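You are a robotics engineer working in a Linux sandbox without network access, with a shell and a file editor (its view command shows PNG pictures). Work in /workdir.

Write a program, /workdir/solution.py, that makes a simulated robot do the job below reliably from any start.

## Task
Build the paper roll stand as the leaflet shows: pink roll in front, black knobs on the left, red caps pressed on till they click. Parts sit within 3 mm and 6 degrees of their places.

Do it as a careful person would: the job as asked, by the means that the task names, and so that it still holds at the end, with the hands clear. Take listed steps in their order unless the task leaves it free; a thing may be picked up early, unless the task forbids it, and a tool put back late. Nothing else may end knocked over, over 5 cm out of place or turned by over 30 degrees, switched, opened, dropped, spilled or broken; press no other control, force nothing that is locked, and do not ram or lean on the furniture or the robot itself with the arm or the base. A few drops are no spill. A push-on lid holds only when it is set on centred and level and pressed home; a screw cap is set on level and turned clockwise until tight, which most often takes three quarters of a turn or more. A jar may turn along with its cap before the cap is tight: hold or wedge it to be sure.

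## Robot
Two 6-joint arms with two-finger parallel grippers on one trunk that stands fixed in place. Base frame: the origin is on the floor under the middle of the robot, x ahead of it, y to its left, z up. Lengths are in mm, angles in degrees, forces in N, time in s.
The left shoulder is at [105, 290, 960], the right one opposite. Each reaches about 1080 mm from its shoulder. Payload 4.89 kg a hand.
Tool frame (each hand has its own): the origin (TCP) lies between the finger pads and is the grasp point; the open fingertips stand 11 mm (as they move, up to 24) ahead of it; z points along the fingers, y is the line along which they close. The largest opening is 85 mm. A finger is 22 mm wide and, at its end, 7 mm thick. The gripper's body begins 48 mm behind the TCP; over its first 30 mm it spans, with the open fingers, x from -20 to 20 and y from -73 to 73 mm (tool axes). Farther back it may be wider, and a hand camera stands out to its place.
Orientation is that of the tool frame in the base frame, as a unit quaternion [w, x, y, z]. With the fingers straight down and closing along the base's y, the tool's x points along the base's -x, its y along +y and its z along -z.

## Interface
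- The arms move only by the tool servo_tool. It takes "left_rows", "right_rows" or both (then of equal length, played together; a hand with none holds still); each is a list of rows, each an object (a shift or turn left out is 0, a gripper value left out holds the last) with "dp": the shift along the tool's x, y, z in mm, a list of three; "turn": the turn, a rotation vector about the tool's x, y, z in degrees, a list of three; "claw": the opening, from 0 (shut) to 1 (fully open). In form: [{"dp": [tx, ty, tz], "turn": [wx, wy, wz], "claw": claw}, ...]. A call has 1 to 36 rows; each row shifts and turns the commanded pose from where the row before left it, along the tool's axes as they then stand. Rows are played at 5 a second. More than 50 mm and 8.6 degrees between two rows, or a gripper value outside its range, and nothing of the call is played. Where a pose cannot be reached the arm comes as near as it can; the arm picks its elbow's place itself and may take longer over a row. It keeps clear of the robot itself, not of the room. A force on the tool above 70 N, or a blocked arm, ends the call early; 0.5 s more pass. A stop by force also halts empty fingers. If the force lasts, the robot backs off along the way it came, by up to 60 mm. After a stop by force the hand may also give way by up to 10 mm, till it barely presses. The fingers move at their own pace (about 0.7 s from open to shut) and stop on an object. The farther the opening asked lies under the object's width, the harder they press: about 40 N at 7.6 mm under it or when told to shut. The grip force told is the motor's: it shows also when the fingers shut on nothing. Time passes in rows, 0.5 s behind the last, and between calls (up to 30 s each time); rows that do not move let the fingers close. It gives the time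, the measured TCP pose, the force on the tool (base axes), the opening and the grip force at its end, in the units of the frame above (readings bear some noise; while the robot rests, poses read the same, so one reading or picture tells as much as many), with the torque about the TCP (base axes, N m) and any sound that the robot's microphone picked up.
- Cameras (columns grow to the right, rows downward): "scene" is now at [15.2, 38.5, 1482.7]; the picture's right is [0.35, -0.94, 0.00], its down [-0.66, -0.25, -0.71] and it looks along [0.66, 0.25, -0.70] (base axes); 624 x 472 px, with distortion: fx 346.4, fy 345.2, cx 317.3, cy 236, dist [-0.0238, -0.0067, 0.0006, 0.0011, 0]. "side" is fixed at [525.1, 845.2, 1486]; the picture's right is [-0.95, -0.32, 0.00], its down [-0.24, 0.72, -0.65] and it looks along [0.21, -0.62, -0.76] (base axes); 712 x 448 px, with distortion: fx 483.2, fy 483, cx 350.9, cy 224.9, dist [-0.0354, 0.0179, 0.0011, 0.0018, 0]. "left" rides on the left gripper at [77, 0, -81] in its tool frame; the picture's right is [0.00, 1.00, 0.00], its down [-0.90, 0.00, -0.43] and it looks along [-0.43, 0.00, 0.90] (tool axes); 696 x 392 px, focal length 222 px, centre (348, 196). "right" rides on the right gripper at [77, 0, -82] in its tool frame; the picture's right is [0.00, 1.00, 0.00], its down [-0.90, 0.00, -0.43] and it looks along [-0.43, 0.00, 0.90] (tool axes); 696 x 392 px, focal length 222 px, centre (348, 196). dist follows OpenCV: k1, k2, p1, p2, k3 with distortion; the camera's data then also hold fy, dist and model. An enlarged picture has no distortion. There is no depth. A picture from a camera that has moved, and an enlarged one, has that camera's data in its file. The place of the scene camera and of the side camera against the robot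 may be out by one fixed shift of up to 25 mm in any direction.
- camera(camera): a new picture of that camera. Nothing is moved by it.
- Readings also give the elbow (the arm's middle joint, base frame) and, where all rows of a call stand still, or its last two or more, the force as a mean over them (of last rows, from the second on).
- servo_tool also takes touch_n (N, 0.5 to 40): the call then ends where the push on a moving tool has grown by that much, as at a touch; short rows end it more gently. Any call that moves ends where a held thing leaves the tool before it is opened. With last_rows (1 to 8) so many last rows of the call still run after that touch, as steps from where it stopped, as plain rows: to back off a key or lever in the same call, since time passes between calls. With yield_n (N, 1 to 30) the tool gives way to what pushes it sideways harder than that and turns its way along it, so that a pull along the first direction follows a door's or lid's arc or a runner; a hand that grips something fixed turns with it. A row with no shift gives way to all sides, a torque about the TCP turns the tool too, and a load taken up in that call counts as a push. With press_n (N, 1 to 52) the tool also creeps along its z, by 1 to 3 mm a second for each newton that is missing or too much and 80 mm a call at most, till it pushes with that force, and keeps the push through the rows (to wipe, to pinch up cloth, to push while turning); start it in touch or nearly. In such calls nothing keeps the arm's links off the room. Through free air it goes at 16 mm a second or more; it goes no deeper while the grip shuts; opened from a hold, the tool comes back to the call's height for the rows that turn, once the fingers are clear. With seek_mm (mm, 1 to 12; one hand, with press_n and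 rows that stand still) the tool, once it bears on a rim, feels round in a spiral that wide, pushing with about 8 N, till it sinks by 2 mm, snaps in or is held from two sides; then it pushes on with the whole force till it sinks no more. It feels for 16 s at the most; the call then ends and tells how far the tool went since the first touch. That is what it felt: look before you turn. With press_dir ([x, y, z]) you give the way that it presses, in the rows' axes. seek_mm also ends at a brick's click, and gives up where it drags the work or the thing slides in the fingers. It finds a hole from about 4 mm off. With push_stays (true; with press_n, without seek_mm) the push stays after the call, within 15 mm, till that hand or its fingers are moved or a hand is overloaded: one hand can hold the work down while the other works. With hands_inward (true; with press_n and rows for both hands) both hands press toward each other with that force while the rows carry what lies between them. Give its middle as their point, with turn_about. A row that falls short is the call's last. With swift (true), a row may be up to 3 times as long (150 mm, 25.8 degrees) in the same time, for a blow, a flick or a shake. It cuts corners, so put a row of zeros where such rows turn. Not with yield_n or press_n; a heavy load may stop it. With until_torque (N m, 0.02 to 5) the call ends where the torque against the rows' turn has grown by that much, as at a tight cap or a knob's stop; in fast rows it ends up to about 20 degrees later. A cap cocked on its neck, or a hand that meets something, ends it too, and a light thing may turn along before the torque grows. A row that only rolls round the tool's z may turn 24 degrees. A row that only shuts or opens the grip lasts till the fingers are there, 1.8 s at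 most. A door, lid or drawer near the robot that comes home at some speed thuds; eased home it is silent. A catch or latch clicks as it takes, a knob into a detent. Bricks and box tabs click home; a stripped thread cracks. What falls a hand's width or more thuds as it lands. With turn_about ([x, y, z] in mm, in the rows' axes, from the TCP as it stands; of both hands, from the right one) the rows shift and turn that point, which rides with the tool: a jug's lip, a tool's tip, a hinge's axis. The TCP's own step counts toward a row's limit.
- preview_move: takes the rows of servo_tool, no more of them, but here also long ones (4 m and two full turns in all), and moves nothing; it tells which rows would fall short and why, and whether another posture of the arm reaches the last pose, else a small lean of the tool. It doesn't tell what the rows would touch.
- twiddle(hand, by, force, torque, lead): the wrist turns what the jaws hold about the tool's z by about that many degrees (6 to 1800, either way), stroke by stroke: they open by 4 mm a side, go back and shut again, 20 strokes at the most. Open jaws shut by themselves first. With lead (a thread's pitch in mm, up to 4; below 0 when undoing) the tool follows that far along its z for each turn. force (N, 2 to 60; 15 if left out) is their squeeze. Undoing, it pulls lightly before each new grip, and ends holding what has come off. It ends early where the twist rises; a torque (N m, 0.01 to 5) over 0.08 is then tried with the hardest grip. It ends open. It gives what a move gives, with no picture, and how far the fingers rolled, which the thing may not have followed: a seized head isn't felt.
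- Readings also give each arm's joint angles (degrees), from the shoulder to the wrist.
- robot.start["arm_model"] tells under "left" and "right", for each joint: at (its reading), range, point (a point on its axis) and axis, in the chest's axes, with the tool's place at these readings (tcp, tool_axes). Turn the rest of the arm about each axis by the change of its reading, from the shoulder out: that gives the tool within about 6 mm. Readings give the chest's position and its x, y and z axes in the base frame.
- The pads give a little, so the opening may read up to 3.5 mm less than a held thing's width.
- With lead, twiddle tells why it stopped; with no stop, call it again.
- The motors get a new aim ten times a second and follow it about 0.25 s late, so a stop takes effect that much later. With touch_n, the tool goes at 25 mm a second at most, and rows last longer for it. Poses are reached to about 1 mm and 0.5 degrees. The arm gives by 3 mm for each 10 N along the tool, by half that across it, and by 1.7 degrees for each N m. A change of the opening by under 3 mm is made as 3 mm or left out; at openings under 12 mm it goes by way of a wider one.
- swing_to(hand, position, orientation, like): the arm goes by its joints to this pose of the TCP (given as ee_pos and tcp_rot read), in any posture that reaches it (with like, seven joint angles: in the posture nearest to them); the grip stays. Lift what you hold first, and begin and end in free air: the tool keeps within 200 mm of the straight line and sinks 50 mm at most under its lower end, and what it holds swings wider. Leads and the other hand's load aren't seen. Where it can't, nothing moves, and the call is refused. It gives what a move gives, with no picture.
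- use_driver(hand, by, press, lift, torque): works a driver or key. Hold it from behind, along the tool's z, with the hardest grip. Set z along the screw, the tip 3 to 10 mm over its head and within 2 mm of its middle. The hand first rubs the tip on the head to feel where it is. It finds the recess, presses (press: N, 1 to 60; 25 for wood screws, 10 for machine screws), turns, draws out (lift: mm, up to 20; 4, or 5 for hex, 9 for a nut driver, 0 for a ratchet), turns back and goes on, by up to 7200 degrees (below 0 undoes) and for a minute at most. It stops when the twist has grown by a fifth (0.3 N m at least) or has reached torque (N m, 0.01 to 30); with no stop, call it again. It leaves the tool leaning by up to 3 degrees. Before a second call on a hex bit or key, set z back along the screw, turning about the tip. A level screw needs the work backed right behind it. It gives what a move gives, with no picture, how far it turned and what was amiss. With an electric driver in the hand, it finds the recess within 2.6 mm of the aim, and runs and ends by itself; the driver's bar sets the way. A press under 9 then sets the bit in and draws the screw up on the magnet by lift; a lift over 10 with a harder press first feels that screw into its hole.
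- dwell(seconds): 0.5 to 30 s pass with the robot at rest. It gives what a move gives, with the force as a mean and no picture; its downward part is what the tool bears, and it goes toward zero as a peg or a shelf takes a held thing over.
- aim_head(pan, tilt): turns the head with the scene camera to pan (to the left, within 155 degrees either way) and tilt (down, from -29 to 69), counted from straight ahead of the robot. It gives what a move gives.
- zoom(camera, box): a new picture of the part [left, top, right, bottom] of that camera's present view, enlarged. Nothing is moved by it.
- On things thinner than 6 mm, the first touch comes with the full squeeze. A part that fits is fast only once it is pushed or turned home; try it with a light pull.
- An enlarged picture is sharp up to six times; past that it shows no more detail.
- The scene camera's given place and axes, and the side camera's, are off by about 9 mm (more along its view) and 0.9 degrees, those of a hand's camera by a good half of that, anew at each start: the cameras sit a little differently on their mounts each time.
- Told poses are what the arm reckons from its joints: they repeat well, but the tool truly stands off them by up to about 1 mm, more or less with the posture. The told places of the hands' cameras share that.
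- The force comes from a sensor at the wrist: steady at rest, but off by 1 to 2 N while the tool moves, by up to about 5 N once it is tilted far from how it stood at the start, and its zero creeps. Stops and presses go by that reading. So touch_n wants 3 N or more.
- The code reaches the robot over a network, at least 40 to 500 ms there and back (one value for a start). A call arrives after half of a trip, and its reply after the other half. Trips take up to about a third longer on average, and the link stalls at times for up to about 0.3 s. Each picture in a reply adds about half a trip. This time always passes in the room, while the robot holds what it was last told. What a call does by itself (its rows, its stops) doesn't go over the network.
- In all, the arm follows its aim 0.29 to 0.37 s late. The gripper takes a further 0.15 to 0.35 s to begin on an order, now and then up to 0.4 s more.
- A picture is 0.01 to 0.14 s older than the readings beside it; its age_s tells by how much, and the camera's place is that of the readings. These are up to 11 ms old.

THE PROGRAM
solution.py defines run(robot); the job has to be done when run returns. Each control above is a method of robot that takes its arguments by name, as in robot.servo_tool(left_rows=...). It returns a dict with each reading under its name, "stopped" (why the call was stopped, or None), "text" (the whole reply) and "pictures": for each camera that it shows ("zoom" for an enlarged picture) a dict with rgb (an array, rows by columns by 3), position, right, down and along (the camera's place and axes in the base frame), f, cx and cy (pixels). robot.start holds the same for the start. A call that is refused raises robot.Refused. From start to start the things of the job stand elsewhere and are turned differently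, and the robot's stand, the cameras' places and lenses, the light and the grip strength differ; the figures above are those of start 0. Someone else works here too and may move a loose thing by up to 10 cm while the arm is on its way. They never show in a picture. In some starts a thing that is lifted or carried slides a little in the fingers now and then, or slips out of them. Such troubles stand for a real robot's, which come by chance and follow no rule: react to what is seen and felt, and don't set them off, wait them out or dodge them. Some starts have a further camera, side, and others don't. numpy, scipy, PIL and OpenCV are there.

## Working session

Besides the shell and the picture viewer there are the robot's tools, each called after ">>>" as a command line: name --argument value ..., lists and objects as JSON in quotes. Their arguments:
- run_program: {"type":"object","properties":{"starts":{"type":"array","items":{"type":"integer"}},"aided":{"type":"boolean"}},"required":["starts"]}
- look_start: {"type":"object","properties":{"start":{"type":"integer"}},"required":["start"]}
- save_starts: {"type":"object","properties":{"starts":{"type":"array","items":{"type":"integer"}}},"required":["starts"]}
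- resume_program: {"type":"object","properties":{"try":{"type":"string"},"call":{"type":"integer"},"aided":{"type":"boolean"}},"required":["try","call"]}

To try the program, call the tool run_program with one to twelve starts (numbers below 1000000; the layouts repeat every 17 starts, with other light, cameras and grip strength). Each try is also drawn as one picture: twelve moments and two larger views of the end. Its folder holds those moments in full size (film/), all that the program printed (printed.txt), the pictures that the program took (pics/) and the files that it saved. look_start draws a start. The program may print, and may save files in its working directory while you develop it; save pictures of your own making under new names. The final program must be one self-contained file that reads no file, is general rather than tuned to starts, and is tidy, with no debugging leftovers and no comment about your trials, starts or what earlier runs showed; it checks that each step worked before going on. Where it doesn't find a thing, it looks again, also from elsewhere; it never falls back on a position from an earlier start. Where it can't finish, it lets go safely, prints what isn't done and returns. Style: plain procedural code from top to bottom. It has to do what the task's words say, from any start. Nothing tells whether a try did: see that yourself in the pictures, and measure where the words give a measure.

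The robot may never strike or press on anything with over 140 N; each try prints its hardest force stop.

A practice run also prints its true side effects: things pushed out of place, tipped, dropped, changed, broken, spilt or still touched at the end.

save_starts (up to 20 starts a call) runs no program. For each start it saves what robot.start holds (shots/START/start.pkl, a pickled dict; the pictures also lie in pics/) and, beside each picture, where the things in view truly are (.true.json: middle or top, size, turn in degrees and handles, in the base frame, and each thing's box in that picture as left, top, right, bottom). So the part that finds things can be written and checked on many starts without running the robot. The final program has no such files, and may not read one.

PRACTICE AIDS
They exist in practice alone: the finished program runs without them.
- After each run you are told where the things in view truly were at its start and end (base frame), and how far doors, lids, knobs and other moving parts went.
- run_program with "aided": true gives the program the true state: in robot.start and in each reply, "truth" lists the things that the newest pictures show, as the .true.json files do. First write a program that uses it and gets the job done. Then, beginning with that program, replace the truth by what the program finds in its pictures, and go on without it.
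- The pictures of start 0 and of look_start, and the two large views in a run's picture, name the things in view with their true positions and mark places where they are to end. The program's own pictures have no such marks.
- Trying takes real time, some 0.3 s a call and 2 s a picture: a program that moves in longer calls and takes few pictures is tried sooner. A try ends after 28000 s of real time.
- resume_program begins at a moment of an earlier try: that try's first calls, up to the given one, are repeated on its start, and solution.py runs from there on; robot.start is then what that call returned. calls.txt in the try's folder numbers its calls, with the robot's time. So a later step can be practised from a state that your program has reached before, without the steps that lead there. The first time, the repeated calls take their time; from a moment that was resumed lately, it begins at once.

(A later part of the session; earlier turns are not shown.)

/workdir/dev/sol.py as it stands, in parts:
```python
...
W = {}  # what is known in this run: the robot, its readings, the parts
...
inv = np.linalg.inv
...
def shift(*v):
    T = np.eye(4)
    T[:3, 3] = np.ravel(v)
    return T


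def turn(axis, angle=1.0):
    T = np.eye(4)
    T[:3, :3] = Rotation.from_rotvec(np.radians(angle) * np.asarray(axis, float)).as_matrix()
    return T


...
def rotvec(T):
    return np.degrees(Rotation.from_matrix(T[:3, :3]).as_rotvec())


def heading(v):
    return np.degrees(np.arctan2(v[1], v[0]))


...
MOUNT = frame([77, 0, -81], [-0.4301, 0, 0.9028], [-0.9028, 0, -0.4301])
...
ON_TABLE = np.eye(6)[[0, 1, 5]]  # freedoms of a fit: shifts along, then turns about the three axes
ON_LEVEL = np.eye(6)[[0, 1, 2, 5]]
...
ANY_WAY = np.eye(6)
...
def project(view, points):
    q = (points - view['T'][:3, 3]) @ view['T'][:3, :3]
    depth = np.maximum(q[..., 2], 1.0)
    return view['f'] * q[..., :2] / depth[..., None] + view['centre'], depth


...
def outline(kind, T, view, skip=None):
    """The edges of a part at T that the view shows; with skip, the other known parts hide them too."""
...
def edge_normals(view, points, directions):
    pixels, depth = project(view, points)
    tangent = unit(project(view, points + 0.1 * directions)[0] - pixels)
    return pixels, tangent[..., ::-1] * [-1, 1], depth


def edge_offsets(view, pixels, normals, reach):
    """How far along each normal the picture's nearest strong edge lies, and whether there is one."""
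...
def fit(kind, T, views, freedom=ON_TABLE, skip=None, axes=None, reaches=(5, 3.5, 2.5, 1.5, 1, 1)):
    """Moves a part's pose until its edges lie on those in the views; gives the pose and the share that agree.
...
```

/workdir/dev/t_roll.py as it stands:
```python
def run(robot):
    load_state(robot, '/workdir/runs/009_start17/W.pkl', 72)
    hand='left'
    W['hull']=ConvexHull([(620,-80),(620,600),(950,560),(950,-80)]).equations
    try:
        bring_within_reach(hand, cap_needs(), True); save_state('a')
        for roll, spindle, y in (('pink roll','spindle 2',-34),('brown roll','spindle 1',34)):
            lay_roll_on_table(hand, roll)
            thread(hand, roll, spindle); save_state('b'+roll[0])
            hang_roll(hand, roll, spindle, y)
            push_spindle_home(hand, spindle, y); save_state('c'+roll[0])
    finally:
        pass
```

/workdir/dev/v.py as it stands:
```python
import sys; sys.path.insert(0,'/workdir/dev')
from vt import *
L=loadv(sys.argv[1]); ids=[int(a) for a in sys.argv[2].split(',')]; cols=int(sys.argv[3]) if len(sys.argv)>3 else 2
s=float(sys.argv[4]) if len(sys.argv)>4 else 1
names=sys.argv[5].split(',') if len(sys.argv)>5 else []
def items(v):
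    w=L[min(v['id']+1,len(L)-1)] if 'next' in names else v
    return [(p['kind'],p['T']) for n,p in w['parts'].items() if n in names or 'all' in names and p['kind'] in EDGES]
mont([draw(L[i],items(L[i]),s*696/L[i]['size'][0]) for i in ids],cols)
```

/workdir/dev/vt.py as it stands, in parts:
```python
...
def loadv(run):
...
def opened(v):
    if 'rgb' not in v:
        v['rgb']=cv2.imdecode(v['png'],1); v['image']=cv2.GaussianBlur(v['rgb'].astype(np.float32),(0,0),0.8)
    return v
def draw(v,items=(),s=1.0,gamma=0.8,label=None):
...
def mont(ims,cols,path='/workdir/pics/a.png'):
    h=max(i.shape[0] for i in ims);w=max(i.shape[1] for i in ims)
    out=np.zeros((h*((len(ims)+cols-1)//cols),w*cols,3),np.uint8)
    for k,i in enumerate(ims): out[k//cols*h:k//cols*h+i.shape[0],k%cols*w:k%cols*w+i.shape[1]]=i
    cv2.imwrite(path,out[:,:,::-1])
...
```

```bash
cd /workdir && grep -v "touch_n\|closed\|lifted\|dragging" runs/016_start17/log.txt | cut -c1-190 | sed -n '14,100p'
```

```text
[16|9] search cap 1 [860.56 -48.46 739.4 ] [0.81 0.73 0.43 0.38 0.26]
[16|9] search cap 2 [680.17 -65.29 739.4 ] [0.73 0.43 0.38 0.26]
[16|9] track base [ 0. -0.  0.] [ 0.  0. -0.] 0.95 view 3
[16|9] track bar 1 [ 0. -0.  0.] [ 0.  0. -0.] 0.71 view 3
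[16|9] track bar 2 [0.01 0.   0.  ] [0. 0. 0.] 0.66 view 3
[16|9] track pink roll [-0.    0.02 -0.06] [0. 0. 0.] 0.91 view 3
[16|9] track side 1 [ 0. -0.  0.] [0. 0. 0.] 0.8 view 3
[16|9] track side 2 [-0. -0.  0.] [ 0.  0. -0.] 0.84 view 3
[16|9] track brown roll [0. 0. 0.] [ 0.  0. -0.] 0.82 view 3
[16|9] track spindle 1 [-0.  0.  0.] [ 0.  0. -0.] 0.69 view 3
[16|9] track spindle 2 [-0.01 -0.    0.  ] [0.   0.   0.01] 0.65 view 3
[16|9] track cap 1 [ 0. -0. -0.] [-0.  0. -0.] 0.81 view 3
[16|9] track cap 2 [ 0. -0. -0.] [-0.  0. -0.] 0.73 view 3
[16|9] label None
[16|9] label (np.float64(0.2527936460487258), np.float32(0.08496496))
[40|11] label None
[40|11] label (np.float64(0.2527936460487258), np.float32(0.08496496))
[40|11] grip side 1 30 0.1 [ 0.    0.   88.15] z [ 0.  0. -1.] room 4.27 8
[40|11] grip side 1 30 0.1 [ 0.    0.   88.15] z [ 0.  0. -1.] room 4.27 8
[42|12] grip side 1 30 0.1 [ 0.    0.   88.15] z [ 0.  0. -1.] room 4.27 8
[45|14] track side 1 [ 0.68 -0.32  0.  ] [0.   0.   0.11] 0.85 view 7
[57|20] stand [ 0.31 -0.25  0.  ] -0.0 0.95 view 8
[57|20] in hand side 1 [-0.17  0.    0.  ] [ 0. -0.  0.] 0.79 view 8
[62|22] seat side 1 [-0.61 -0.17  0.1 ]
[69|26] stand [-0.41  0.01  0.  ] -0.03 0.84 view 9
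[69|26] track side 1 [ 0.18 -0.11  0.12] [-0.13 -0.22  0.  ] 0.77 view 9
[69|26] misfits {'side 1': 0.3}
[69|26] grip side 2 58 0.13 [ 0.    0.   88.15] z [ 0.  0. -1.] room 8 8
[69|26] grip side 2 58 0.13 [ 0.    0.   88.15] z [ 0.  0. -1.] room 8 8
[71|27] grip side 2 58 0.13 [ 0.    0.   88.15] z [ 0.  0. -1.] room 8 8
[74|29] track side 2 [ 0.02 -0.2  -0.  ] [0.  0.  0.1] 0.86 view 10
[92|37] stand [-0.52  0.16  0.  ] -0.02 0.86 view 11
[92|37] in hand side 2 [ 0.14 -0.   -0.19] [-0.   -0.04 -0.  ] 0.85 view 11
[97|39] seat side 2 [ 0.33 -0.3   0.19]
[103|43] stand [0.52 0.08 0.  ] 0.04 0.83 view 12
[103|43] track side 2 [ 0.09 -0.    0.12] [-0.  -0.1 -0. ] 0.8 view 12
[103|43] misfits {'side 2': 0.2}
[103|43] grip bar 1 180 1.8 [ 0.    0.   28.84] z [ 0.  0. -1.] room 2.53 8
[103|43] grip bar 1 180 1.8 [ 0.    0.   28.84] z [ 0.  0. -1.] room 2.53 8
[106|44] grip bar 1 180 1.8 [ 0.    0.   28.84] z [ 0.  0. -1.] room 2.53 8
[110|46] track bar 1 [-0.17 -0.31  0.  ] [ 0.    0.   -0.12] 0.93 view 13
[126|54] stand [-0.62 -0.59  0.  ] 0.14 0.88 view 14
[126|54] in hand bar 1 [-0.06 -0.    2.17] [ 0.   -1.08  0.  ] 0.93 view 14
[131|56] seat bar 1 [-0.28 -0.42 -0.57]
[139|60] stand [0.13 0.34 0.  ] -0.28 0.84 view 15
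[139|60] track bar 1 [-0.04  0.   -8.23] [-0.   0.2  0. ] 0.87 view 15
[139|60] misfits {'bar 1': 8.6}
[143|62] stand [ 0.27 -0.02  0.  ] 0.04 0.77 view 15
[143|62] track bar 1 [ 0.18  0.   -3.83] [ 0.   -0.81  0.  ] 0.81 view 15
[143|62] misfits {'bar 1': 5.3}
[150|64] stand [-0.01  0.02  0.  ] 0.02 0.78 view 15
[150|64] track bar 1 [-0.03  0.   -1.72] [-0.    0.15 -0.  ] 0.76 view 15
[150|64] misfits {'bar 1': 2.0}
[150|64] grip bar 2 172 0.84 [ 0.    0.   28.84] z [ 0.  0. -1.] room 6.59 8
[150|64] grip bar 2 172 0.84 [ 0.    0.   28.84] z [ 0.  0. -1.] room 6.59 8
[154|65] grip bar 2 172 0.84 [ 0.    0.   28.84] z [ 0.  0. -1.] room 6.59 8
[157|67] track bar 2 [-0.22 -0.38  0.  ] [0.   0.   0.06] 0.94 view 18
[173|75] stand [-0.25 -0.24  0.  ] 0.05 0.73 view 19
[173|75] in hand bar 2 [0.32 0.   3.17] [-0.   -1.23 -0.  ] 0.95 view 19
[179|77] seat bar 2 [-0.18 -0.61 -1.36]
[187|81] stand [ 0.17 -0.26  0.  ] 0.15 0.85 view 20
[187|81] track bar 2 [0.01 0.   0.74] [ 0.   -0.04  0.  ] 0.92 view 20
[187|81] misfits {'bar 2': 0.8}
[187|81] SAVED frame
[196|82] drag [821.11 215.11] 88.97 -> [774.78 186.44 739.4 ] 0 grip [ 0.   71.   58.34] [ 0.  0. -1.]
[200|84] stand [-0.25  0.    0.  ] 0.02 0.77 view 21
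[218|93] stand [ 0.83 -0.41  0.  ] 0.21 0.67 view 22
[218|93] stand [ 0.83 -0.41  0.  ] 0.21 0.67 view 22
[218|93] drag [779.29 191.63] 89.89 -> [774.78 186.44 739.4 ] -165.12 grip [  0.   -71.    50.69] [ 0.  0. -1.]
[228|95] stand [0.21 0.09 0.  ] -0.03 0.61 view 23
[228|95] stand [0.21 0.09 0.  ] -0.03 0.61 view 23
[269|108] stand [2.66 0.12 0.  ] 0.64 0.73 view 24
[269|108] SAVED moved
[269|108] grip spindle 1 30 2.37 [56.2   0.   15.68] z [ 0.05 -0.3  -0.95] room 5.36 5.36
[269|108] grip spindle 2 30 2.19 [56.2   0.   15.68] z [ 0.05 -0.3  -0.95] room 5.36 5.36
[269|108] grip spindle 1 0 none
[269|108] grip spindle 2 0 none
[269|108] grip pink roll 2736 5.93 [ 0.    0.   12.43] z [ 0.  0. -1.] room 5.38 8
[279|109] grip pink roll 2736 5.93 [ 0.    0.   12.43] z [ 0.  0. -1.] room 5.38 8
[288|113] track pink roll [-0.24 -0.63  0.  ] [0.   0.   0.08] 0.86 view 25
[308|121] in hand pink roll [-0.32  0.    0.41] [-0.    0.72 -0.  ] 0.9 view 26
[319|127] track pink roll [ 1.09 -1.82  0.  ] [0.   0.   0.27] 0.83 view 27
[321|128] grip spindle 1 30 1.42 [56.2   0.   15.68] z [ 0.05 -0.3  -0.95] room 5.36 8
[329|132] track spindle 1 [0.7  0.28 0.  ] [ 0.    0.   -0.19] 0.69 view 28
[350|141] in hand spindle 1 [-0.17  0.   -1.04] [0.   0.14 0.  ] 0.75 view 30
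[350|141] in hand spindle 1 [-0.01 -0.    0.14] [ 0.21 -0.02  0.12] 0.83 view 30
[350|141] track pink roll [ 0.   -0.31  0.35] [0. 0. 0.] 0.89 view 29
```

```bash
cd /workdir && grep -v "touch_n\|closed\|lifted\|dragging" runs/016_start18/log.txt | cut -c1-170 | sed -n '24,100p'
```

```text
[16|9] track spindle 2 [-0.  0.  0.] [ 0.  0. -0.] 0.75 view 3
[16|9] track cap 1 [ 0.  0. -0.] [0. 0. 0.] 0.77 view 3
[16|9] track cap 2 [0. 0. 0.] [-0. -0. -0.] 0.7 view 3
[16|9] label None
[16|9] label None
[40|11] label None
[40|11] label (np.float64(0.6608451231812515), np.float32(0.3386688))
[40|11] grip side 1 36 0.07 [ 0.    0.   88.15] z [ 0.  0. -1.] room 4.27 8
[40|11] grip side 1 36 0.07 [ 0.    0.   88.15] z [ 0.  0. -1.] room 4.27 8
[42|12] grip side 1 36 0.07 [ 0.    0.   88.15] z [ 0.  0. -1.] room 4.27 8
[44|14] track side 1 [ 0.31 -0.05  0.  ] [0.   0.   0.18] 0.88 view 7
[60|22] stand [ 0.28 -0.57  0.  ] 0.12 0.92 view 8
[60|22] in hand side 1 [-0.01 -0.   -0.54] [ 0.   -0.08  0.  ] 0.86 view 8
[64|24] seat side 1 [ 0.2  -0.04  0.64]
[70|28] stand [-0.46  0.08  0.  ] -0.06 0.84 view 9
[70|28] track side 1 [ 0.29 -0.14  0.59] [-0.17 -0.36 -0.  ] 0.75 view 9
[70|28] misfits {'side 1': 0.8}
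[70|28] grip side 2 48 0.16 [ 0.    0.   88.15] z [ 0.  0. -1.] room 8 8
[70|28] grip side 2 48 0.16 [ 0.    0.   88.15] z [ 0.  0. -1.] room 8 8
[72|29] grip side 2 48 0.16 [ 0.    0.   88.15] z [ 0.  0. -1.] room 8 8
[75|31] track side 2 [ 0.25 -0.09  0.  ] [0.   0.   0.05] 0.79 view 10
[87|37] stand [-0.34 -0.17  0.  ] 0.03 0.76 view 11
[87|37] in hand side 2 [ 0.1 -0.  -0.9] [ 0.   0.1 -0. ] 0.82 view 11
[92|39] seat side 2 [-0.31  0.19  0.8 ]
[98|43] stand [ 0.43 -0.31  0.  ] -0.09 0.79 view 12
[98|43] track side 2 [-0.12 -0.03  0.39] [-0.04  0.15 -0.  ] 0.84 view 12
[98|43] misfits {'side 2': 0.5}
[98|43] grip bar 1 172 0.85 [ 0.    0.   28.84] z [ 0.  0. -1.] room 5.64 8
[98|43] grip bar 1 172 0.85 [ 0.    0.   28.84] z [ 0.  0. -1.] room 5.64 8
[101|44] grip bar 1 172 0.85 [ 0.    0.   28.84] z [ 0.  0. -1.] room 5.64 8
[104|46] track bar 1 [ 0.11 -0.2   0.  ] [0.   0.   0.04] 0.9 view 13
[119|54] stand [ 0.31 -0.05  0.  ] 0.03 0.65 view 14
[119|54] stand [ 0.31 -0.05  0.  ] 0.03 0.65 view 14
[119|54] in hand bar 1 [0.13 0.   2.77] [-0.   -1.43  0.  ] 0.93 view 14
[129|56] seat bar 1 [ 0.   -0.43 -2.46]
[136|60] stand [-0.37  0.45  0.  ] -0.0 0.78 view 15
[136|60] track bar 1 [0.06 0.   1.14] [ 0.   -0.34  0.  ] 0.77 view 15
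[136|60] misfits {'bar 1': 1.8}
[136|60] grip bar 2 180 0.82 [ 0.    0.   28.84] z [ 0.  0. -1.] room 6.59 8
[136|60] grip bar 2 180 0.82 [ 0.    0.   28.84] z [ 0.  0. -1.] room 6.59 8
[138|61] grip bar 2 180 0.82 [ 0.    0.   28.84] z [ 0.  0. -1.] room 6.59 8
[142|63] track bar 2 [ 0.32 -0.64  0.  ] [0.   0.   0.07] 0.87 view 16
[153|69] stand [0.08 2.41 0.  ] -0.24 0.46 view 17
[153|69] stand [0.15 2.43 0.  ] -0.09 0.48 view 17
[153|69] TROUBLE the stand is not where it was
[162|72] in hand bar 2 [ 0.07 -0.    0.18] [-0.   -0.19 -0.  ] 0.99 view 18
[180|81] stand [0.19 0.04 0.  ] 0.14 0.8 view 19
[180|81] grip bar 2 180 0.82 [ 0.    0.   28.84] z [ 0.  0. -1.] room 6.59 8
[180|81] grip bar 2 180 0.82 [ 0.    0.   28.84] z [ 0.  0. -1.] room 6.59 8
[182|82] grip bar 2 180 0.82 [ 0.    0.   28.84] z [ 0.  0. -1.] room 6.59 8
[186|84] track bar 2 [-0.08 -0.13  0.  ] [0.   0.   0.09] 0.91 view 20
[196|90] stand [-0.15  0.84  0.  ] 0.21 0.61 view 21
[196|90] stand [-0.15  0.84  0.  ] 0.21 0.61 view 21
[196|90] in hand bar 2 [ 0.35 -0.    2.1 ] [ 0.   -1.08 -0.  ] 0.89 view 21
[205|92] seat bar 2 [-0.01 -1.02  9.7 ]
[208|95] stand [ 0.06 -0.16  0.  ] -0.1 0.73 view 22
[208|95] in hand bar 2 [ 0.28 -0.    0.34] [-0.   -0.19  0.  ] 0.85 view 22
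[214|97] seat bar 2 [-0.16  0.54 -2.63]
[221|101] stand [ 0.13 -0.83  0.  ] -0.14 0.76 view 23
[221|101] track bar 2 [-0.13  0.    0.34] [-0.    0.72  0.  ] 0.63 view 23
[221|101] misfits {'bar 2': 1.7}
[221|101] SAVED frame
[221|101] SAVED moved
[221|101] grip spindle 1 30 2.9 [56.2   0.   15.68] z [ 0.02 -0.31 -0.95] room 5.36 5.36
[221|101] grip spindle 2 30 2.68 [56.2   0.   15.68] z [ 0.02 -0.31 -0.95] room 5.36 5.36
[221|101] grip spindle 1 0 none
[221|101] grip spindle 2 0 none
[221|101] grip pink roll 3649 3.95 [ 0.    0.   12.43] z [ 0.  0. -1.] room 5.64 8
[229|102] grip pink roll 3649 3.95 [ 0.    0.   12.43] z [ 0.  0. -1.] room 5.64 8
[232|104] track pink roll [0.13 0.25 0.  ] [0.   0.   0.24] 0.83 view 24
[251|112] in hand pink roll [-0.13  0.   -0.65] [ 0.    0.39 -0.  ] 0.87 view 25
[261|118] track pink roll [-0.06 -1.89  0.  ] [0.   0.   0.09] 0.9 view 26
[263|119] grip spindle 1 30 1.85 [56.2   0.   15.68] z [ 0.02 -0.31 -0.95] room 5.36 8
[267|121] track spindle 1 [0.41 0.09 0.  ] [ 0.    0.   -0.07] 0.74 view 27
[280|128] in hand spindle 1 [ 0.12  0.   -0.72] [0.   0.01 0.  ] 0.76 view 29
[280|128] in hand spindle 1 [0.   0.   0.13] [ 0.04  0.02 -0.04] 0.79 view 29
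[280|128] track pink roll [-0.    0.26  0.5 ] [0. 0. 0.] 0.89 view 28
```

```bash
cd /workdir && python dev/v.py 016_start17 4,6,14,15 2 1 'base,bar 1'; cp pics/a.png pics/b.png; python dev/v.py 016_start18 17,28,29,30 2 1 'base,pink roll,spindle 1'; grep -v "closed\|lifted" runs/016_start18/log.txt | cut -c1-150 | sed -n '/^.280|128/,/TROUBLE/p' | head -24
```

```text
[280|128] in hand spindle 1 [ 0.12  0.   -0.72] [0.   0.01 0.  ] 0.76 view 29
[280|128] in hand spindle 1 [0.   0.   0.13] [ 0.04  0.02 -0.04] 0.79 view 29
[280|128] track pink roll [-0.    0.26  0.5 ] [0. 0. 0.] 0.89 view 28
[283|131] in hand spindle 1 [ 0.    0.   -0.05] [-0.   -0.02 -0.  ] 0.77 view 31
[283|131] in hand spindle 1 [ 0.01  0.   -0.01] [-0.03  0.03  0.02] 0.8 view 31
[283|131] track pink roll [ 0.    0.06 -0.45] [0. 0. 0.] 0.75 view 30
[290|133]     left {'touch_n': 5} [628.7 211.7 781.7] F [ 0.  -0.1 -0.3] w 16.0 
[290|134] track pink roll [-0.52 -0.21  0.  ] [0. 0. 0.] 0.8 view 32
[295|135]     left {'touch_n': 8} [653.7 118.5 781.4] F [ 0.2 -0.1 -0.3] w 16.0 
[303|140] track pink roll [0.36 2.33 0.  ] [0.   0.   0.02] 0.84 view 33
[303|140] track spindle 1 [ 0.15 -0.    0.  ] [ 0.  0. -0.] 0.52 view 33
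[314|143]     left {'touch_n': 6} [643.4 165.7 778.8] F [ 0.8 -0.9 -0.5] w 0.0 
[318|146] track pink roll [0.28 0.39 0.  ] [0.   0.   0.23] 0.81 view 34
[318|146] track spindle 1 [ 5.47 -0.    0.  ] [ 0.  0. -0.] 0.73 view 34
[320|147] TROUBLE the left hand cannot get at spindle 1
```

View /workdir/pics/b.png

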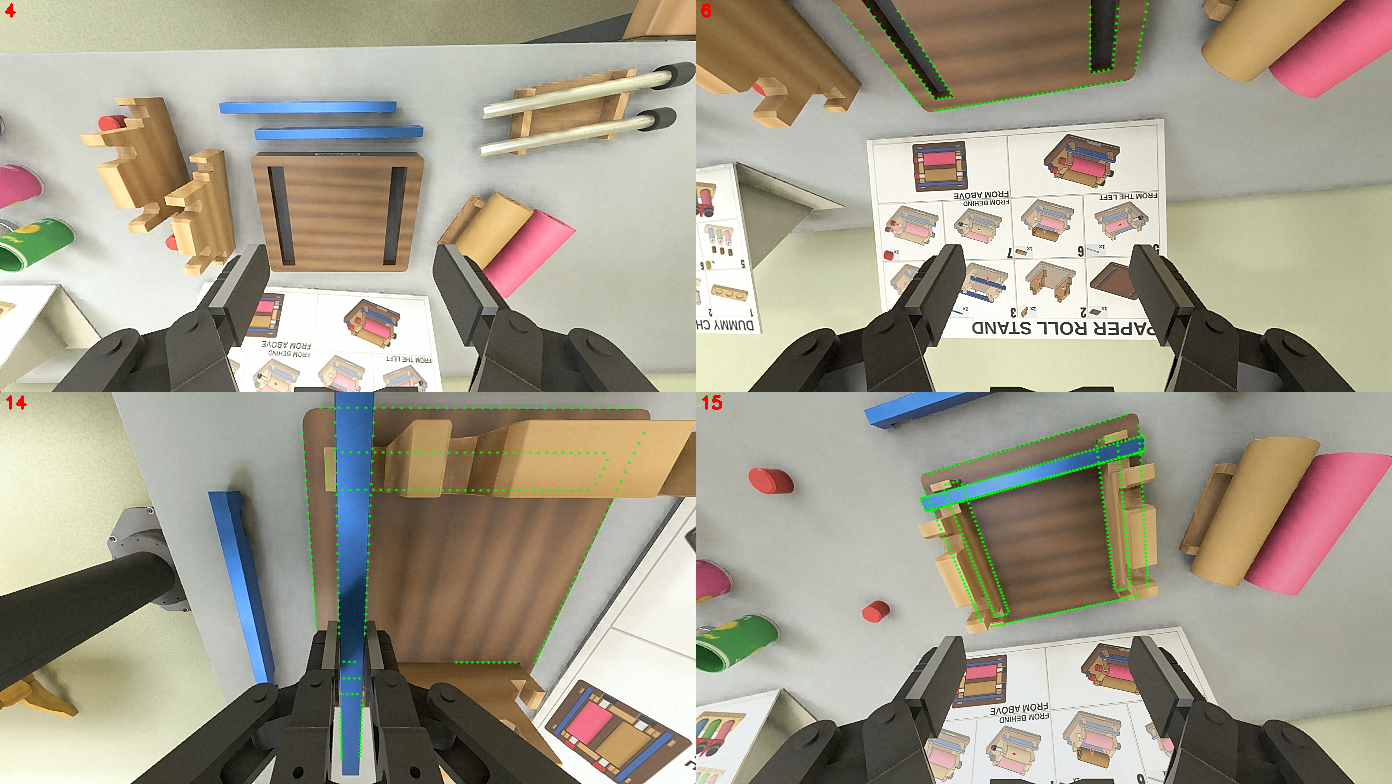

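View /workdir/pics/a.png

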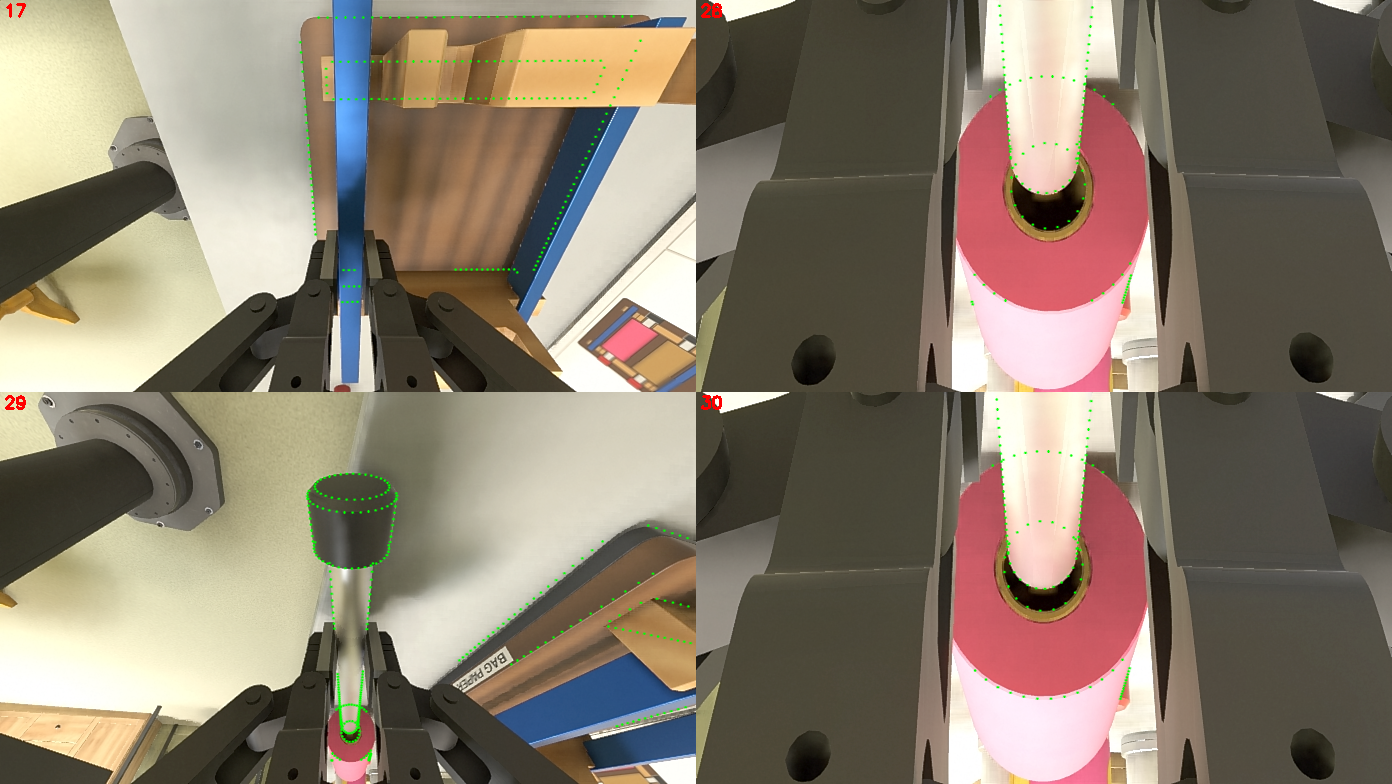

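```bash
cd /workdir && cat > dev/m9.py <<'E'
import sys; sys.path.insert(0,'/workdir/dev')
from vt import *
L=loadv('016_start18'); ims=[]
for i,built in ((17,['side 1','side 2','bar 1']),(21,['side 1','side 2','bar 1'])):
    v=opened(L[i]); W['parts']=v['parts']; W['built']=built; T=W['parts']['base']['T']
    for r in ((5, 3.5, 2.5, 1.5, 1, 1),(2,1.5,1,1),(1,)):
        F,a=fit('stand',T,[v],ON_TABLE,None,T,r); print(i,r,(inv(T)@F)[:3,3],rotvec(inv(T)@F)[2],a)
    ims.append(draw(v,[('stand',T)],2)[:,500:])
mont(ims,2)
E
python dev/m9.py
```

```text
17 (5, 3.5, 2.5, 1.5, 1, 1) [-0.09  1.36  0.  ] 0.6027437916461235 0.3993610223642173
17 (2, 1.5, 1, 1) [-0.08  1.32  0.  ] 0.5908519975595192 0.41533546325878595
17 (1,) [0.09 0.62 0.  ] 0.19433816728650866 0.4057507987220447
21 (5, 3.5, 2.5, 1.5, 1, 1) [-0.15  0.84  0.  ] 0.2149809513053161 0.6070287539936102
21 (2, 1.5, 1, 1) [-0.15  0.84  0.  ] 0.21561552858326438 0.610223642172524
21 (1,) [-0.13  0.72  0.  ] 0.18851821577262504 0.6038338658146964
```

View /workdir/pics/a.png

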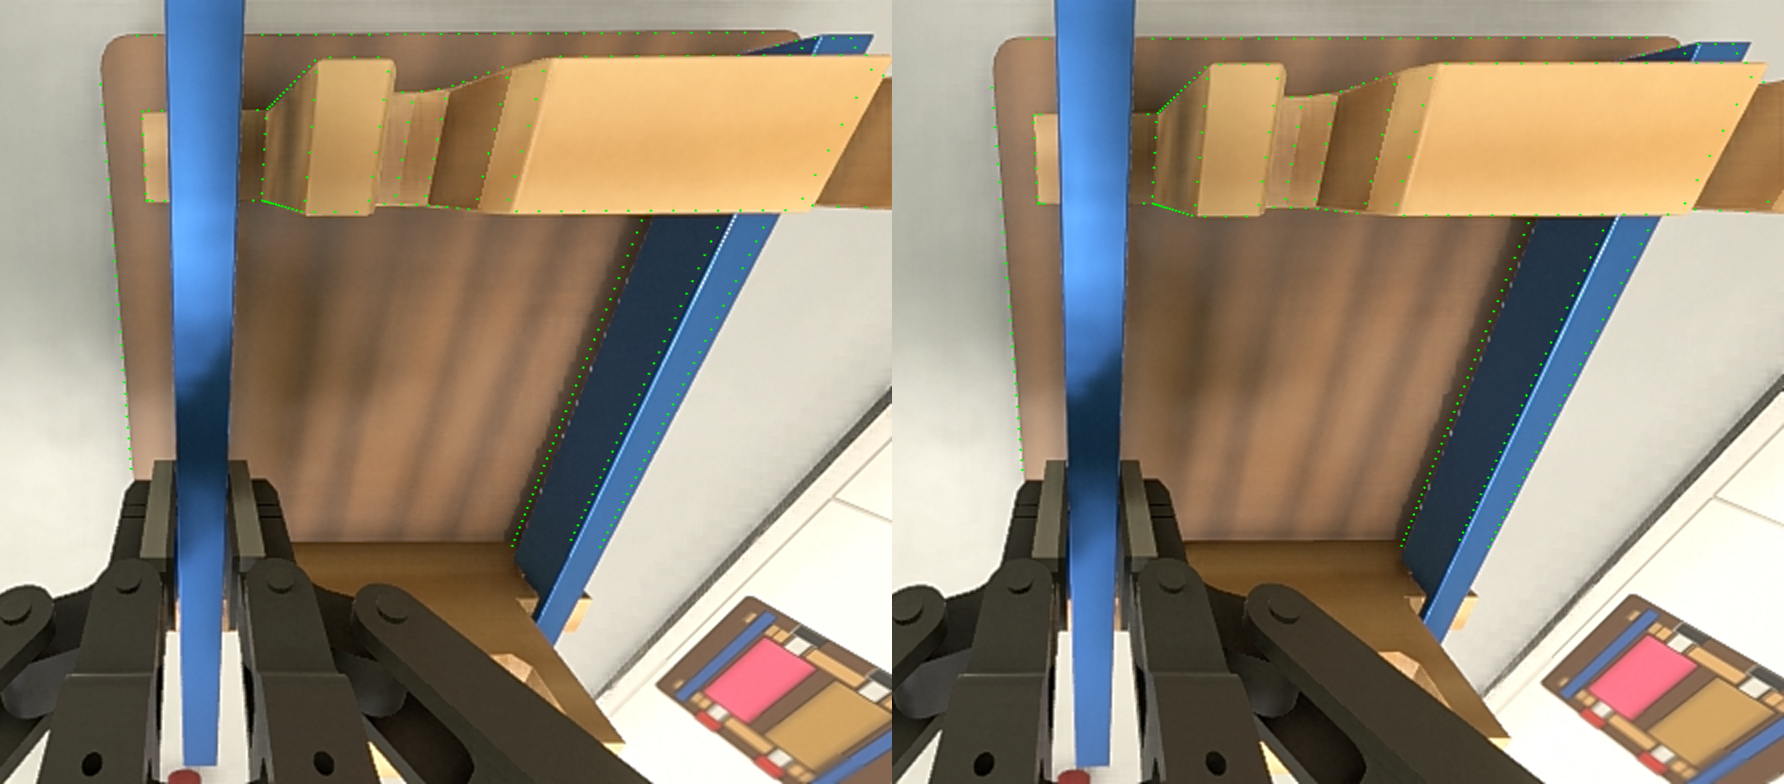

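```bash
cd /workdir && cat > dev/m10.py <<'E'
import sys; sys.path.insert(0,'/workdir/dev')
from vt import *
def eq(kind,T,view,skip,reach,motions):
    points,directions=outline(kind,T,view,skip)
    if len(points)<5: return None
    px,n,depth=edge_normals(view,points,directions)
    span=max(1.5,reach*view['f']/np.median(depth))
    off,found=edge_offsets(view,px,n,span)
    S=[]
    for axes,fr in motions:
        sh,tu=fr[:,:3]@axes[:3,:3].T,fr[:,3:]@axes[:3,:3].T
        sp=sh[:,None]+np.cross(np.radians(tu)[:,None],points-axes[:3,3])
        S.append(100*((project(view,points+.01*sp)[0]-px)*n).sum(-1).T)
    return np.hstack(S)[found],off[found],np.full(found.sum(),max(.45,span/4))
def joint(fv,views,B,M,wf=1.0):
    for reach in (3,2,1.5,1,1,1):
        E=[]
        for v in [fv]+views: v['T']=v['tool']@M
        e=eq('fingers',fv['tool'],fv,None,.4,[(fv['tool'],-ANY_WAY),(B,0*ON_LEVEL)]); E.append((e[0]*wf,e[1]*wf,e[2]*wf))
        for v in views:
            W['parts']=v['P']
            e=eq('base',B,v,['base'],reach,[(v['tool'],-ANY_WAY),(B,ON_LEVEL)])
            if e: E.append(e)
        S,o,sc=np.vstack([e[0] for e in E]),np.concatenate([e[1] for e in E]),np.concatenate([e[2] for e in E])
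        c=np.zeros(10)
        for nar in (2,1.4,1,1):
            w=1/(1+((o-S@c)/(nar*sc))**2); c=np.linalg.solve((S.T*w)@S+.05*np.eye(10),(S.T*w)@o)
        M=shift(c[:3])@turn(c[3:6])@M; B=B@shift(c[6:9])@turn(Z,c[9])
    return B,M
def show(tag,B,M): D=inv(MOUNT)@M; print(tag,'t',M[:3,3]-MOUNT[:3,3],'r',rotvec(M@inv(MOUNT)),'base',B[:3,3],round(heading(B[:,0]),2))
for run,last in (('016_start17',20),('016_start18',27),('009_start17',99)):
    L=loadv(run); fv=opened([v for v in L[:3] if v['hand']=='left'][0])
    M0=inv(L[3]['tool'])@L[3]['T']; P0=L[7]['parts']; B=P0['base']['T']
    V=[opened(v) for v in L[3:last]]
    for v in V: v['P']=v['parts'] if len(v['parts'])>10 else P0
    show('fingers',B,M0)
    for wf in (1,.3):
        show(f'survey {wf}',*joint(fv,V[:3],B,M0,wf)); show(f'all    {wf}',*joint(fv,V,B,M0,wf))
E
python dev/m10.py
```

```text
fingers t [-0.12 -2.21  3.07] r [-0.12  0.27 -0.13] base [820.38 215.53 739.4 ] 88.85
survey 1 t [-0.01 -2.36  3.17] r [-0.1   0.18 -0.24] base [820.86 215.54 739.59] 88.94
all    1 t [-0.   -2.31  3.04] r [-0.08  0.2  -0.21] base [820.66 215.37 739.77] 88.94
survey 0.3 t [ 0.   -2.37  3.19] r [-0.09  0.16 -0.25] base [820.92 215.51 739.62] 88.96
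all    0.3 t [ 0.31 -2.47  2.73] r [-0.1   0.15 -0.21] base [820.58 215.39 740.2 ] 88.94
fingers t [ 0.89 -1.23  2.87] r [-0.13  0.25  0.18] base [821.55 225.51 739.9 ] -90.63
survey 1 t [ 0.88 -1.3   2.88] r [-0.18  0.26  0.17] base [821.55 225.81 739.82] -90.63
all    1 t [ 1.   -1.31  2.98] r [-0.13  0.16  0.13] base [821.5  225.6  740.31] -90.54
survey 0.3 t [ 0.88 -1.3   2.88] r [-0.18  0.26  0.17] base [821.55 225.84 739.81] -90.63
all    0.3 t [ 0.98 -1.37  2.95] r [-0.14  0.16  0.13] base [821.48 225.59 740.34] -90.53
fingers t [-0.11 -2.21  3.06] r [-0.11  0.27 -0.13] base [820.57 215.28 739.44] -91.2
survey 1 t [-0.06 -2.25  3.12] r [-0.09  0.22 -0.17] base [820.8  215.23 739.62] -91.16
all    1 t [-0.09 -2.33  3.08] r [-0.13  0.25 -0.19] base [820.7  215.43 739.52] -91.07
survey 0.3 t [-0.04 -2.24  3.14] r [-0.08  0.2  -0.18] base [820.85 215.17 739.67] -91.15
all    0.3 t [-0.01 -2.38  3.05] r [-0.14  0.23 -0.19] base [820.68 215.44 739.58] -91.07
```

```bash
cd /workdir && cat > dev/m9.py <<'E'
import sys; sys.path.insert(0,'/workdir/dev')
from vt import *
S=['side 1','side 2','bar 1','bar 2']
for run,items in (('016_start18',((8,0),(9,1),(11,1),(12,2),(14,2),(15,3),(17,3),(19,3),(21,3),(22,3),(23,4))),('016_start17',((14,2),(15,3),(19,3),(20,4),(21,4),(22,4),(23,4),(24,4)))):
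  L=loadv(run)
  for i,n in items:
    v=opened(L[i]); W['parts']=v['parts']; W['built']=S[:n]; T=W['parts']['base']['T']; out=[]
    for fr in (ON_TABLE,ON_LEVEL,ANY_WAY):
        F,a=fit('stand',T,[v],fr,None,T); out+=[F[:3,3].round(1),round(a,2)]
    print(i,*out,rotvec(inv(T)@F))
E
python dev/m9.py
```

```text
8 [821.  225.2 739.9] 0.92 [821.  225.7 740.5] 0.95 [821.  225.8 740.5] 0.95 [-0.07  0.02  0.06]
9 [821.1 225.7 739.9] 0.84 [821.1 225.7 740.2] 0.84 [821.2 225.8 740.5] 0.84 [ 0.22  0.27 -0.05]
11 [820.9 226.  739.9] 0.76 [820.9 225.5 740.4] 0.86 [820.9 225.6 740.4] 0.85 [0.09 0.04 0.07]
12 [820.6 225.6 739.9] 0.79 [820.5 225.7 740.4] 0.8 [820.5 225.7 740.4] 0.8 [ 0.02  0.08 -0.07]
14 [820.5 225.3 739.9] 0.65 [820.9 225.3 740.6] 0.64 [820.9 225.6 740.6] 0.81 [ 0.22  0.22 -0.07]
15 [821.  225.7 739.9] 0.78 [820.9 225.7 740.2] 0.78 [821.2 225.7 740.3] 0.81 [ 0.27  0.03 -0.  ]
17 [822.3 225.8 739.9] 0.4 [821.5 225.4 741.6] 0.67 [821.8 225.8 741.1] 0.87 [0.42 0.28 0.11]
19 [821.  225.5 739.9] 0.8 [820.9 225.5 740.2] 0.81 [821.1 225.6 740.2] 0.81 [0.15 0.07 0.15]
21 [821.9 225.6 739.9] 0.61 [821.3 225.5 740.8] 0.79 [821.6 225.8 740.4] 0.88 [ 0.28  0.23 -0.07]
22 [821.7 225.6 739.9] 0.73 [821.4 225.5 740.4] 0.85 [821.5 225.6 740.2] 0.86 [ 0.19  0.09 -0.23]
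23 [820.9 225.4 739.9] 0.76 [820.8 225.5 740.5] 0.81 [820.7 225.5 740.5] 0.81 [-0.06  0.03 -0.14]
14 [821.  214.8 739.4] 0.88 [820.8 214.8 739.8] 0.89 [820.8 215.1 739.5] 0.93 [-0.07 -0.22  0.07]
15 [820.6 214.9 739.4] 0.84 [820.6 214.9 739.2] 0.84 [820.5 214.9 739.2] 0.84 [ 0.1   0.02 -0.28]
19 [820.9 214.9 739.4] 0.73 [820.7 215.  739.1] 0.75 [820.8 215.3 739.1] 0.78 [-0.15 -0.2  -0.09]
20 [821.1 215.1 739.4] 0.85 [821.1 215.1 739.6] 0.85 [821.  215.2 739.6] 0.84 [ 0.05 -0.08  0.16]
21 [821.1 214.9 739.4] 0.77 [821.  214.9 739.6] 0.8 [821.1 215.  739.5] 0.81 [-0.06 -0.11  0.08]
22 [779.3 191.6 739.4] 0.67 [779.1 191.6 740. ] 0.73 [779.5 191.9 739.7] 0.8 [-0.34 -0.17  0.23]
23 [779.2 191.8 739.4] 0.61 [779.2 191.8 739.9] 0.69 [779.2 191.4 740.2] 0.69 [-0.12  0.35 -0.11]
24 [779.6 189.8 739.4] 0.73 [779.5 189.8 739.7] 0.79 [779.6 189.8 739.7] 0.8 [ 0.13 -0.09  0.61]
```

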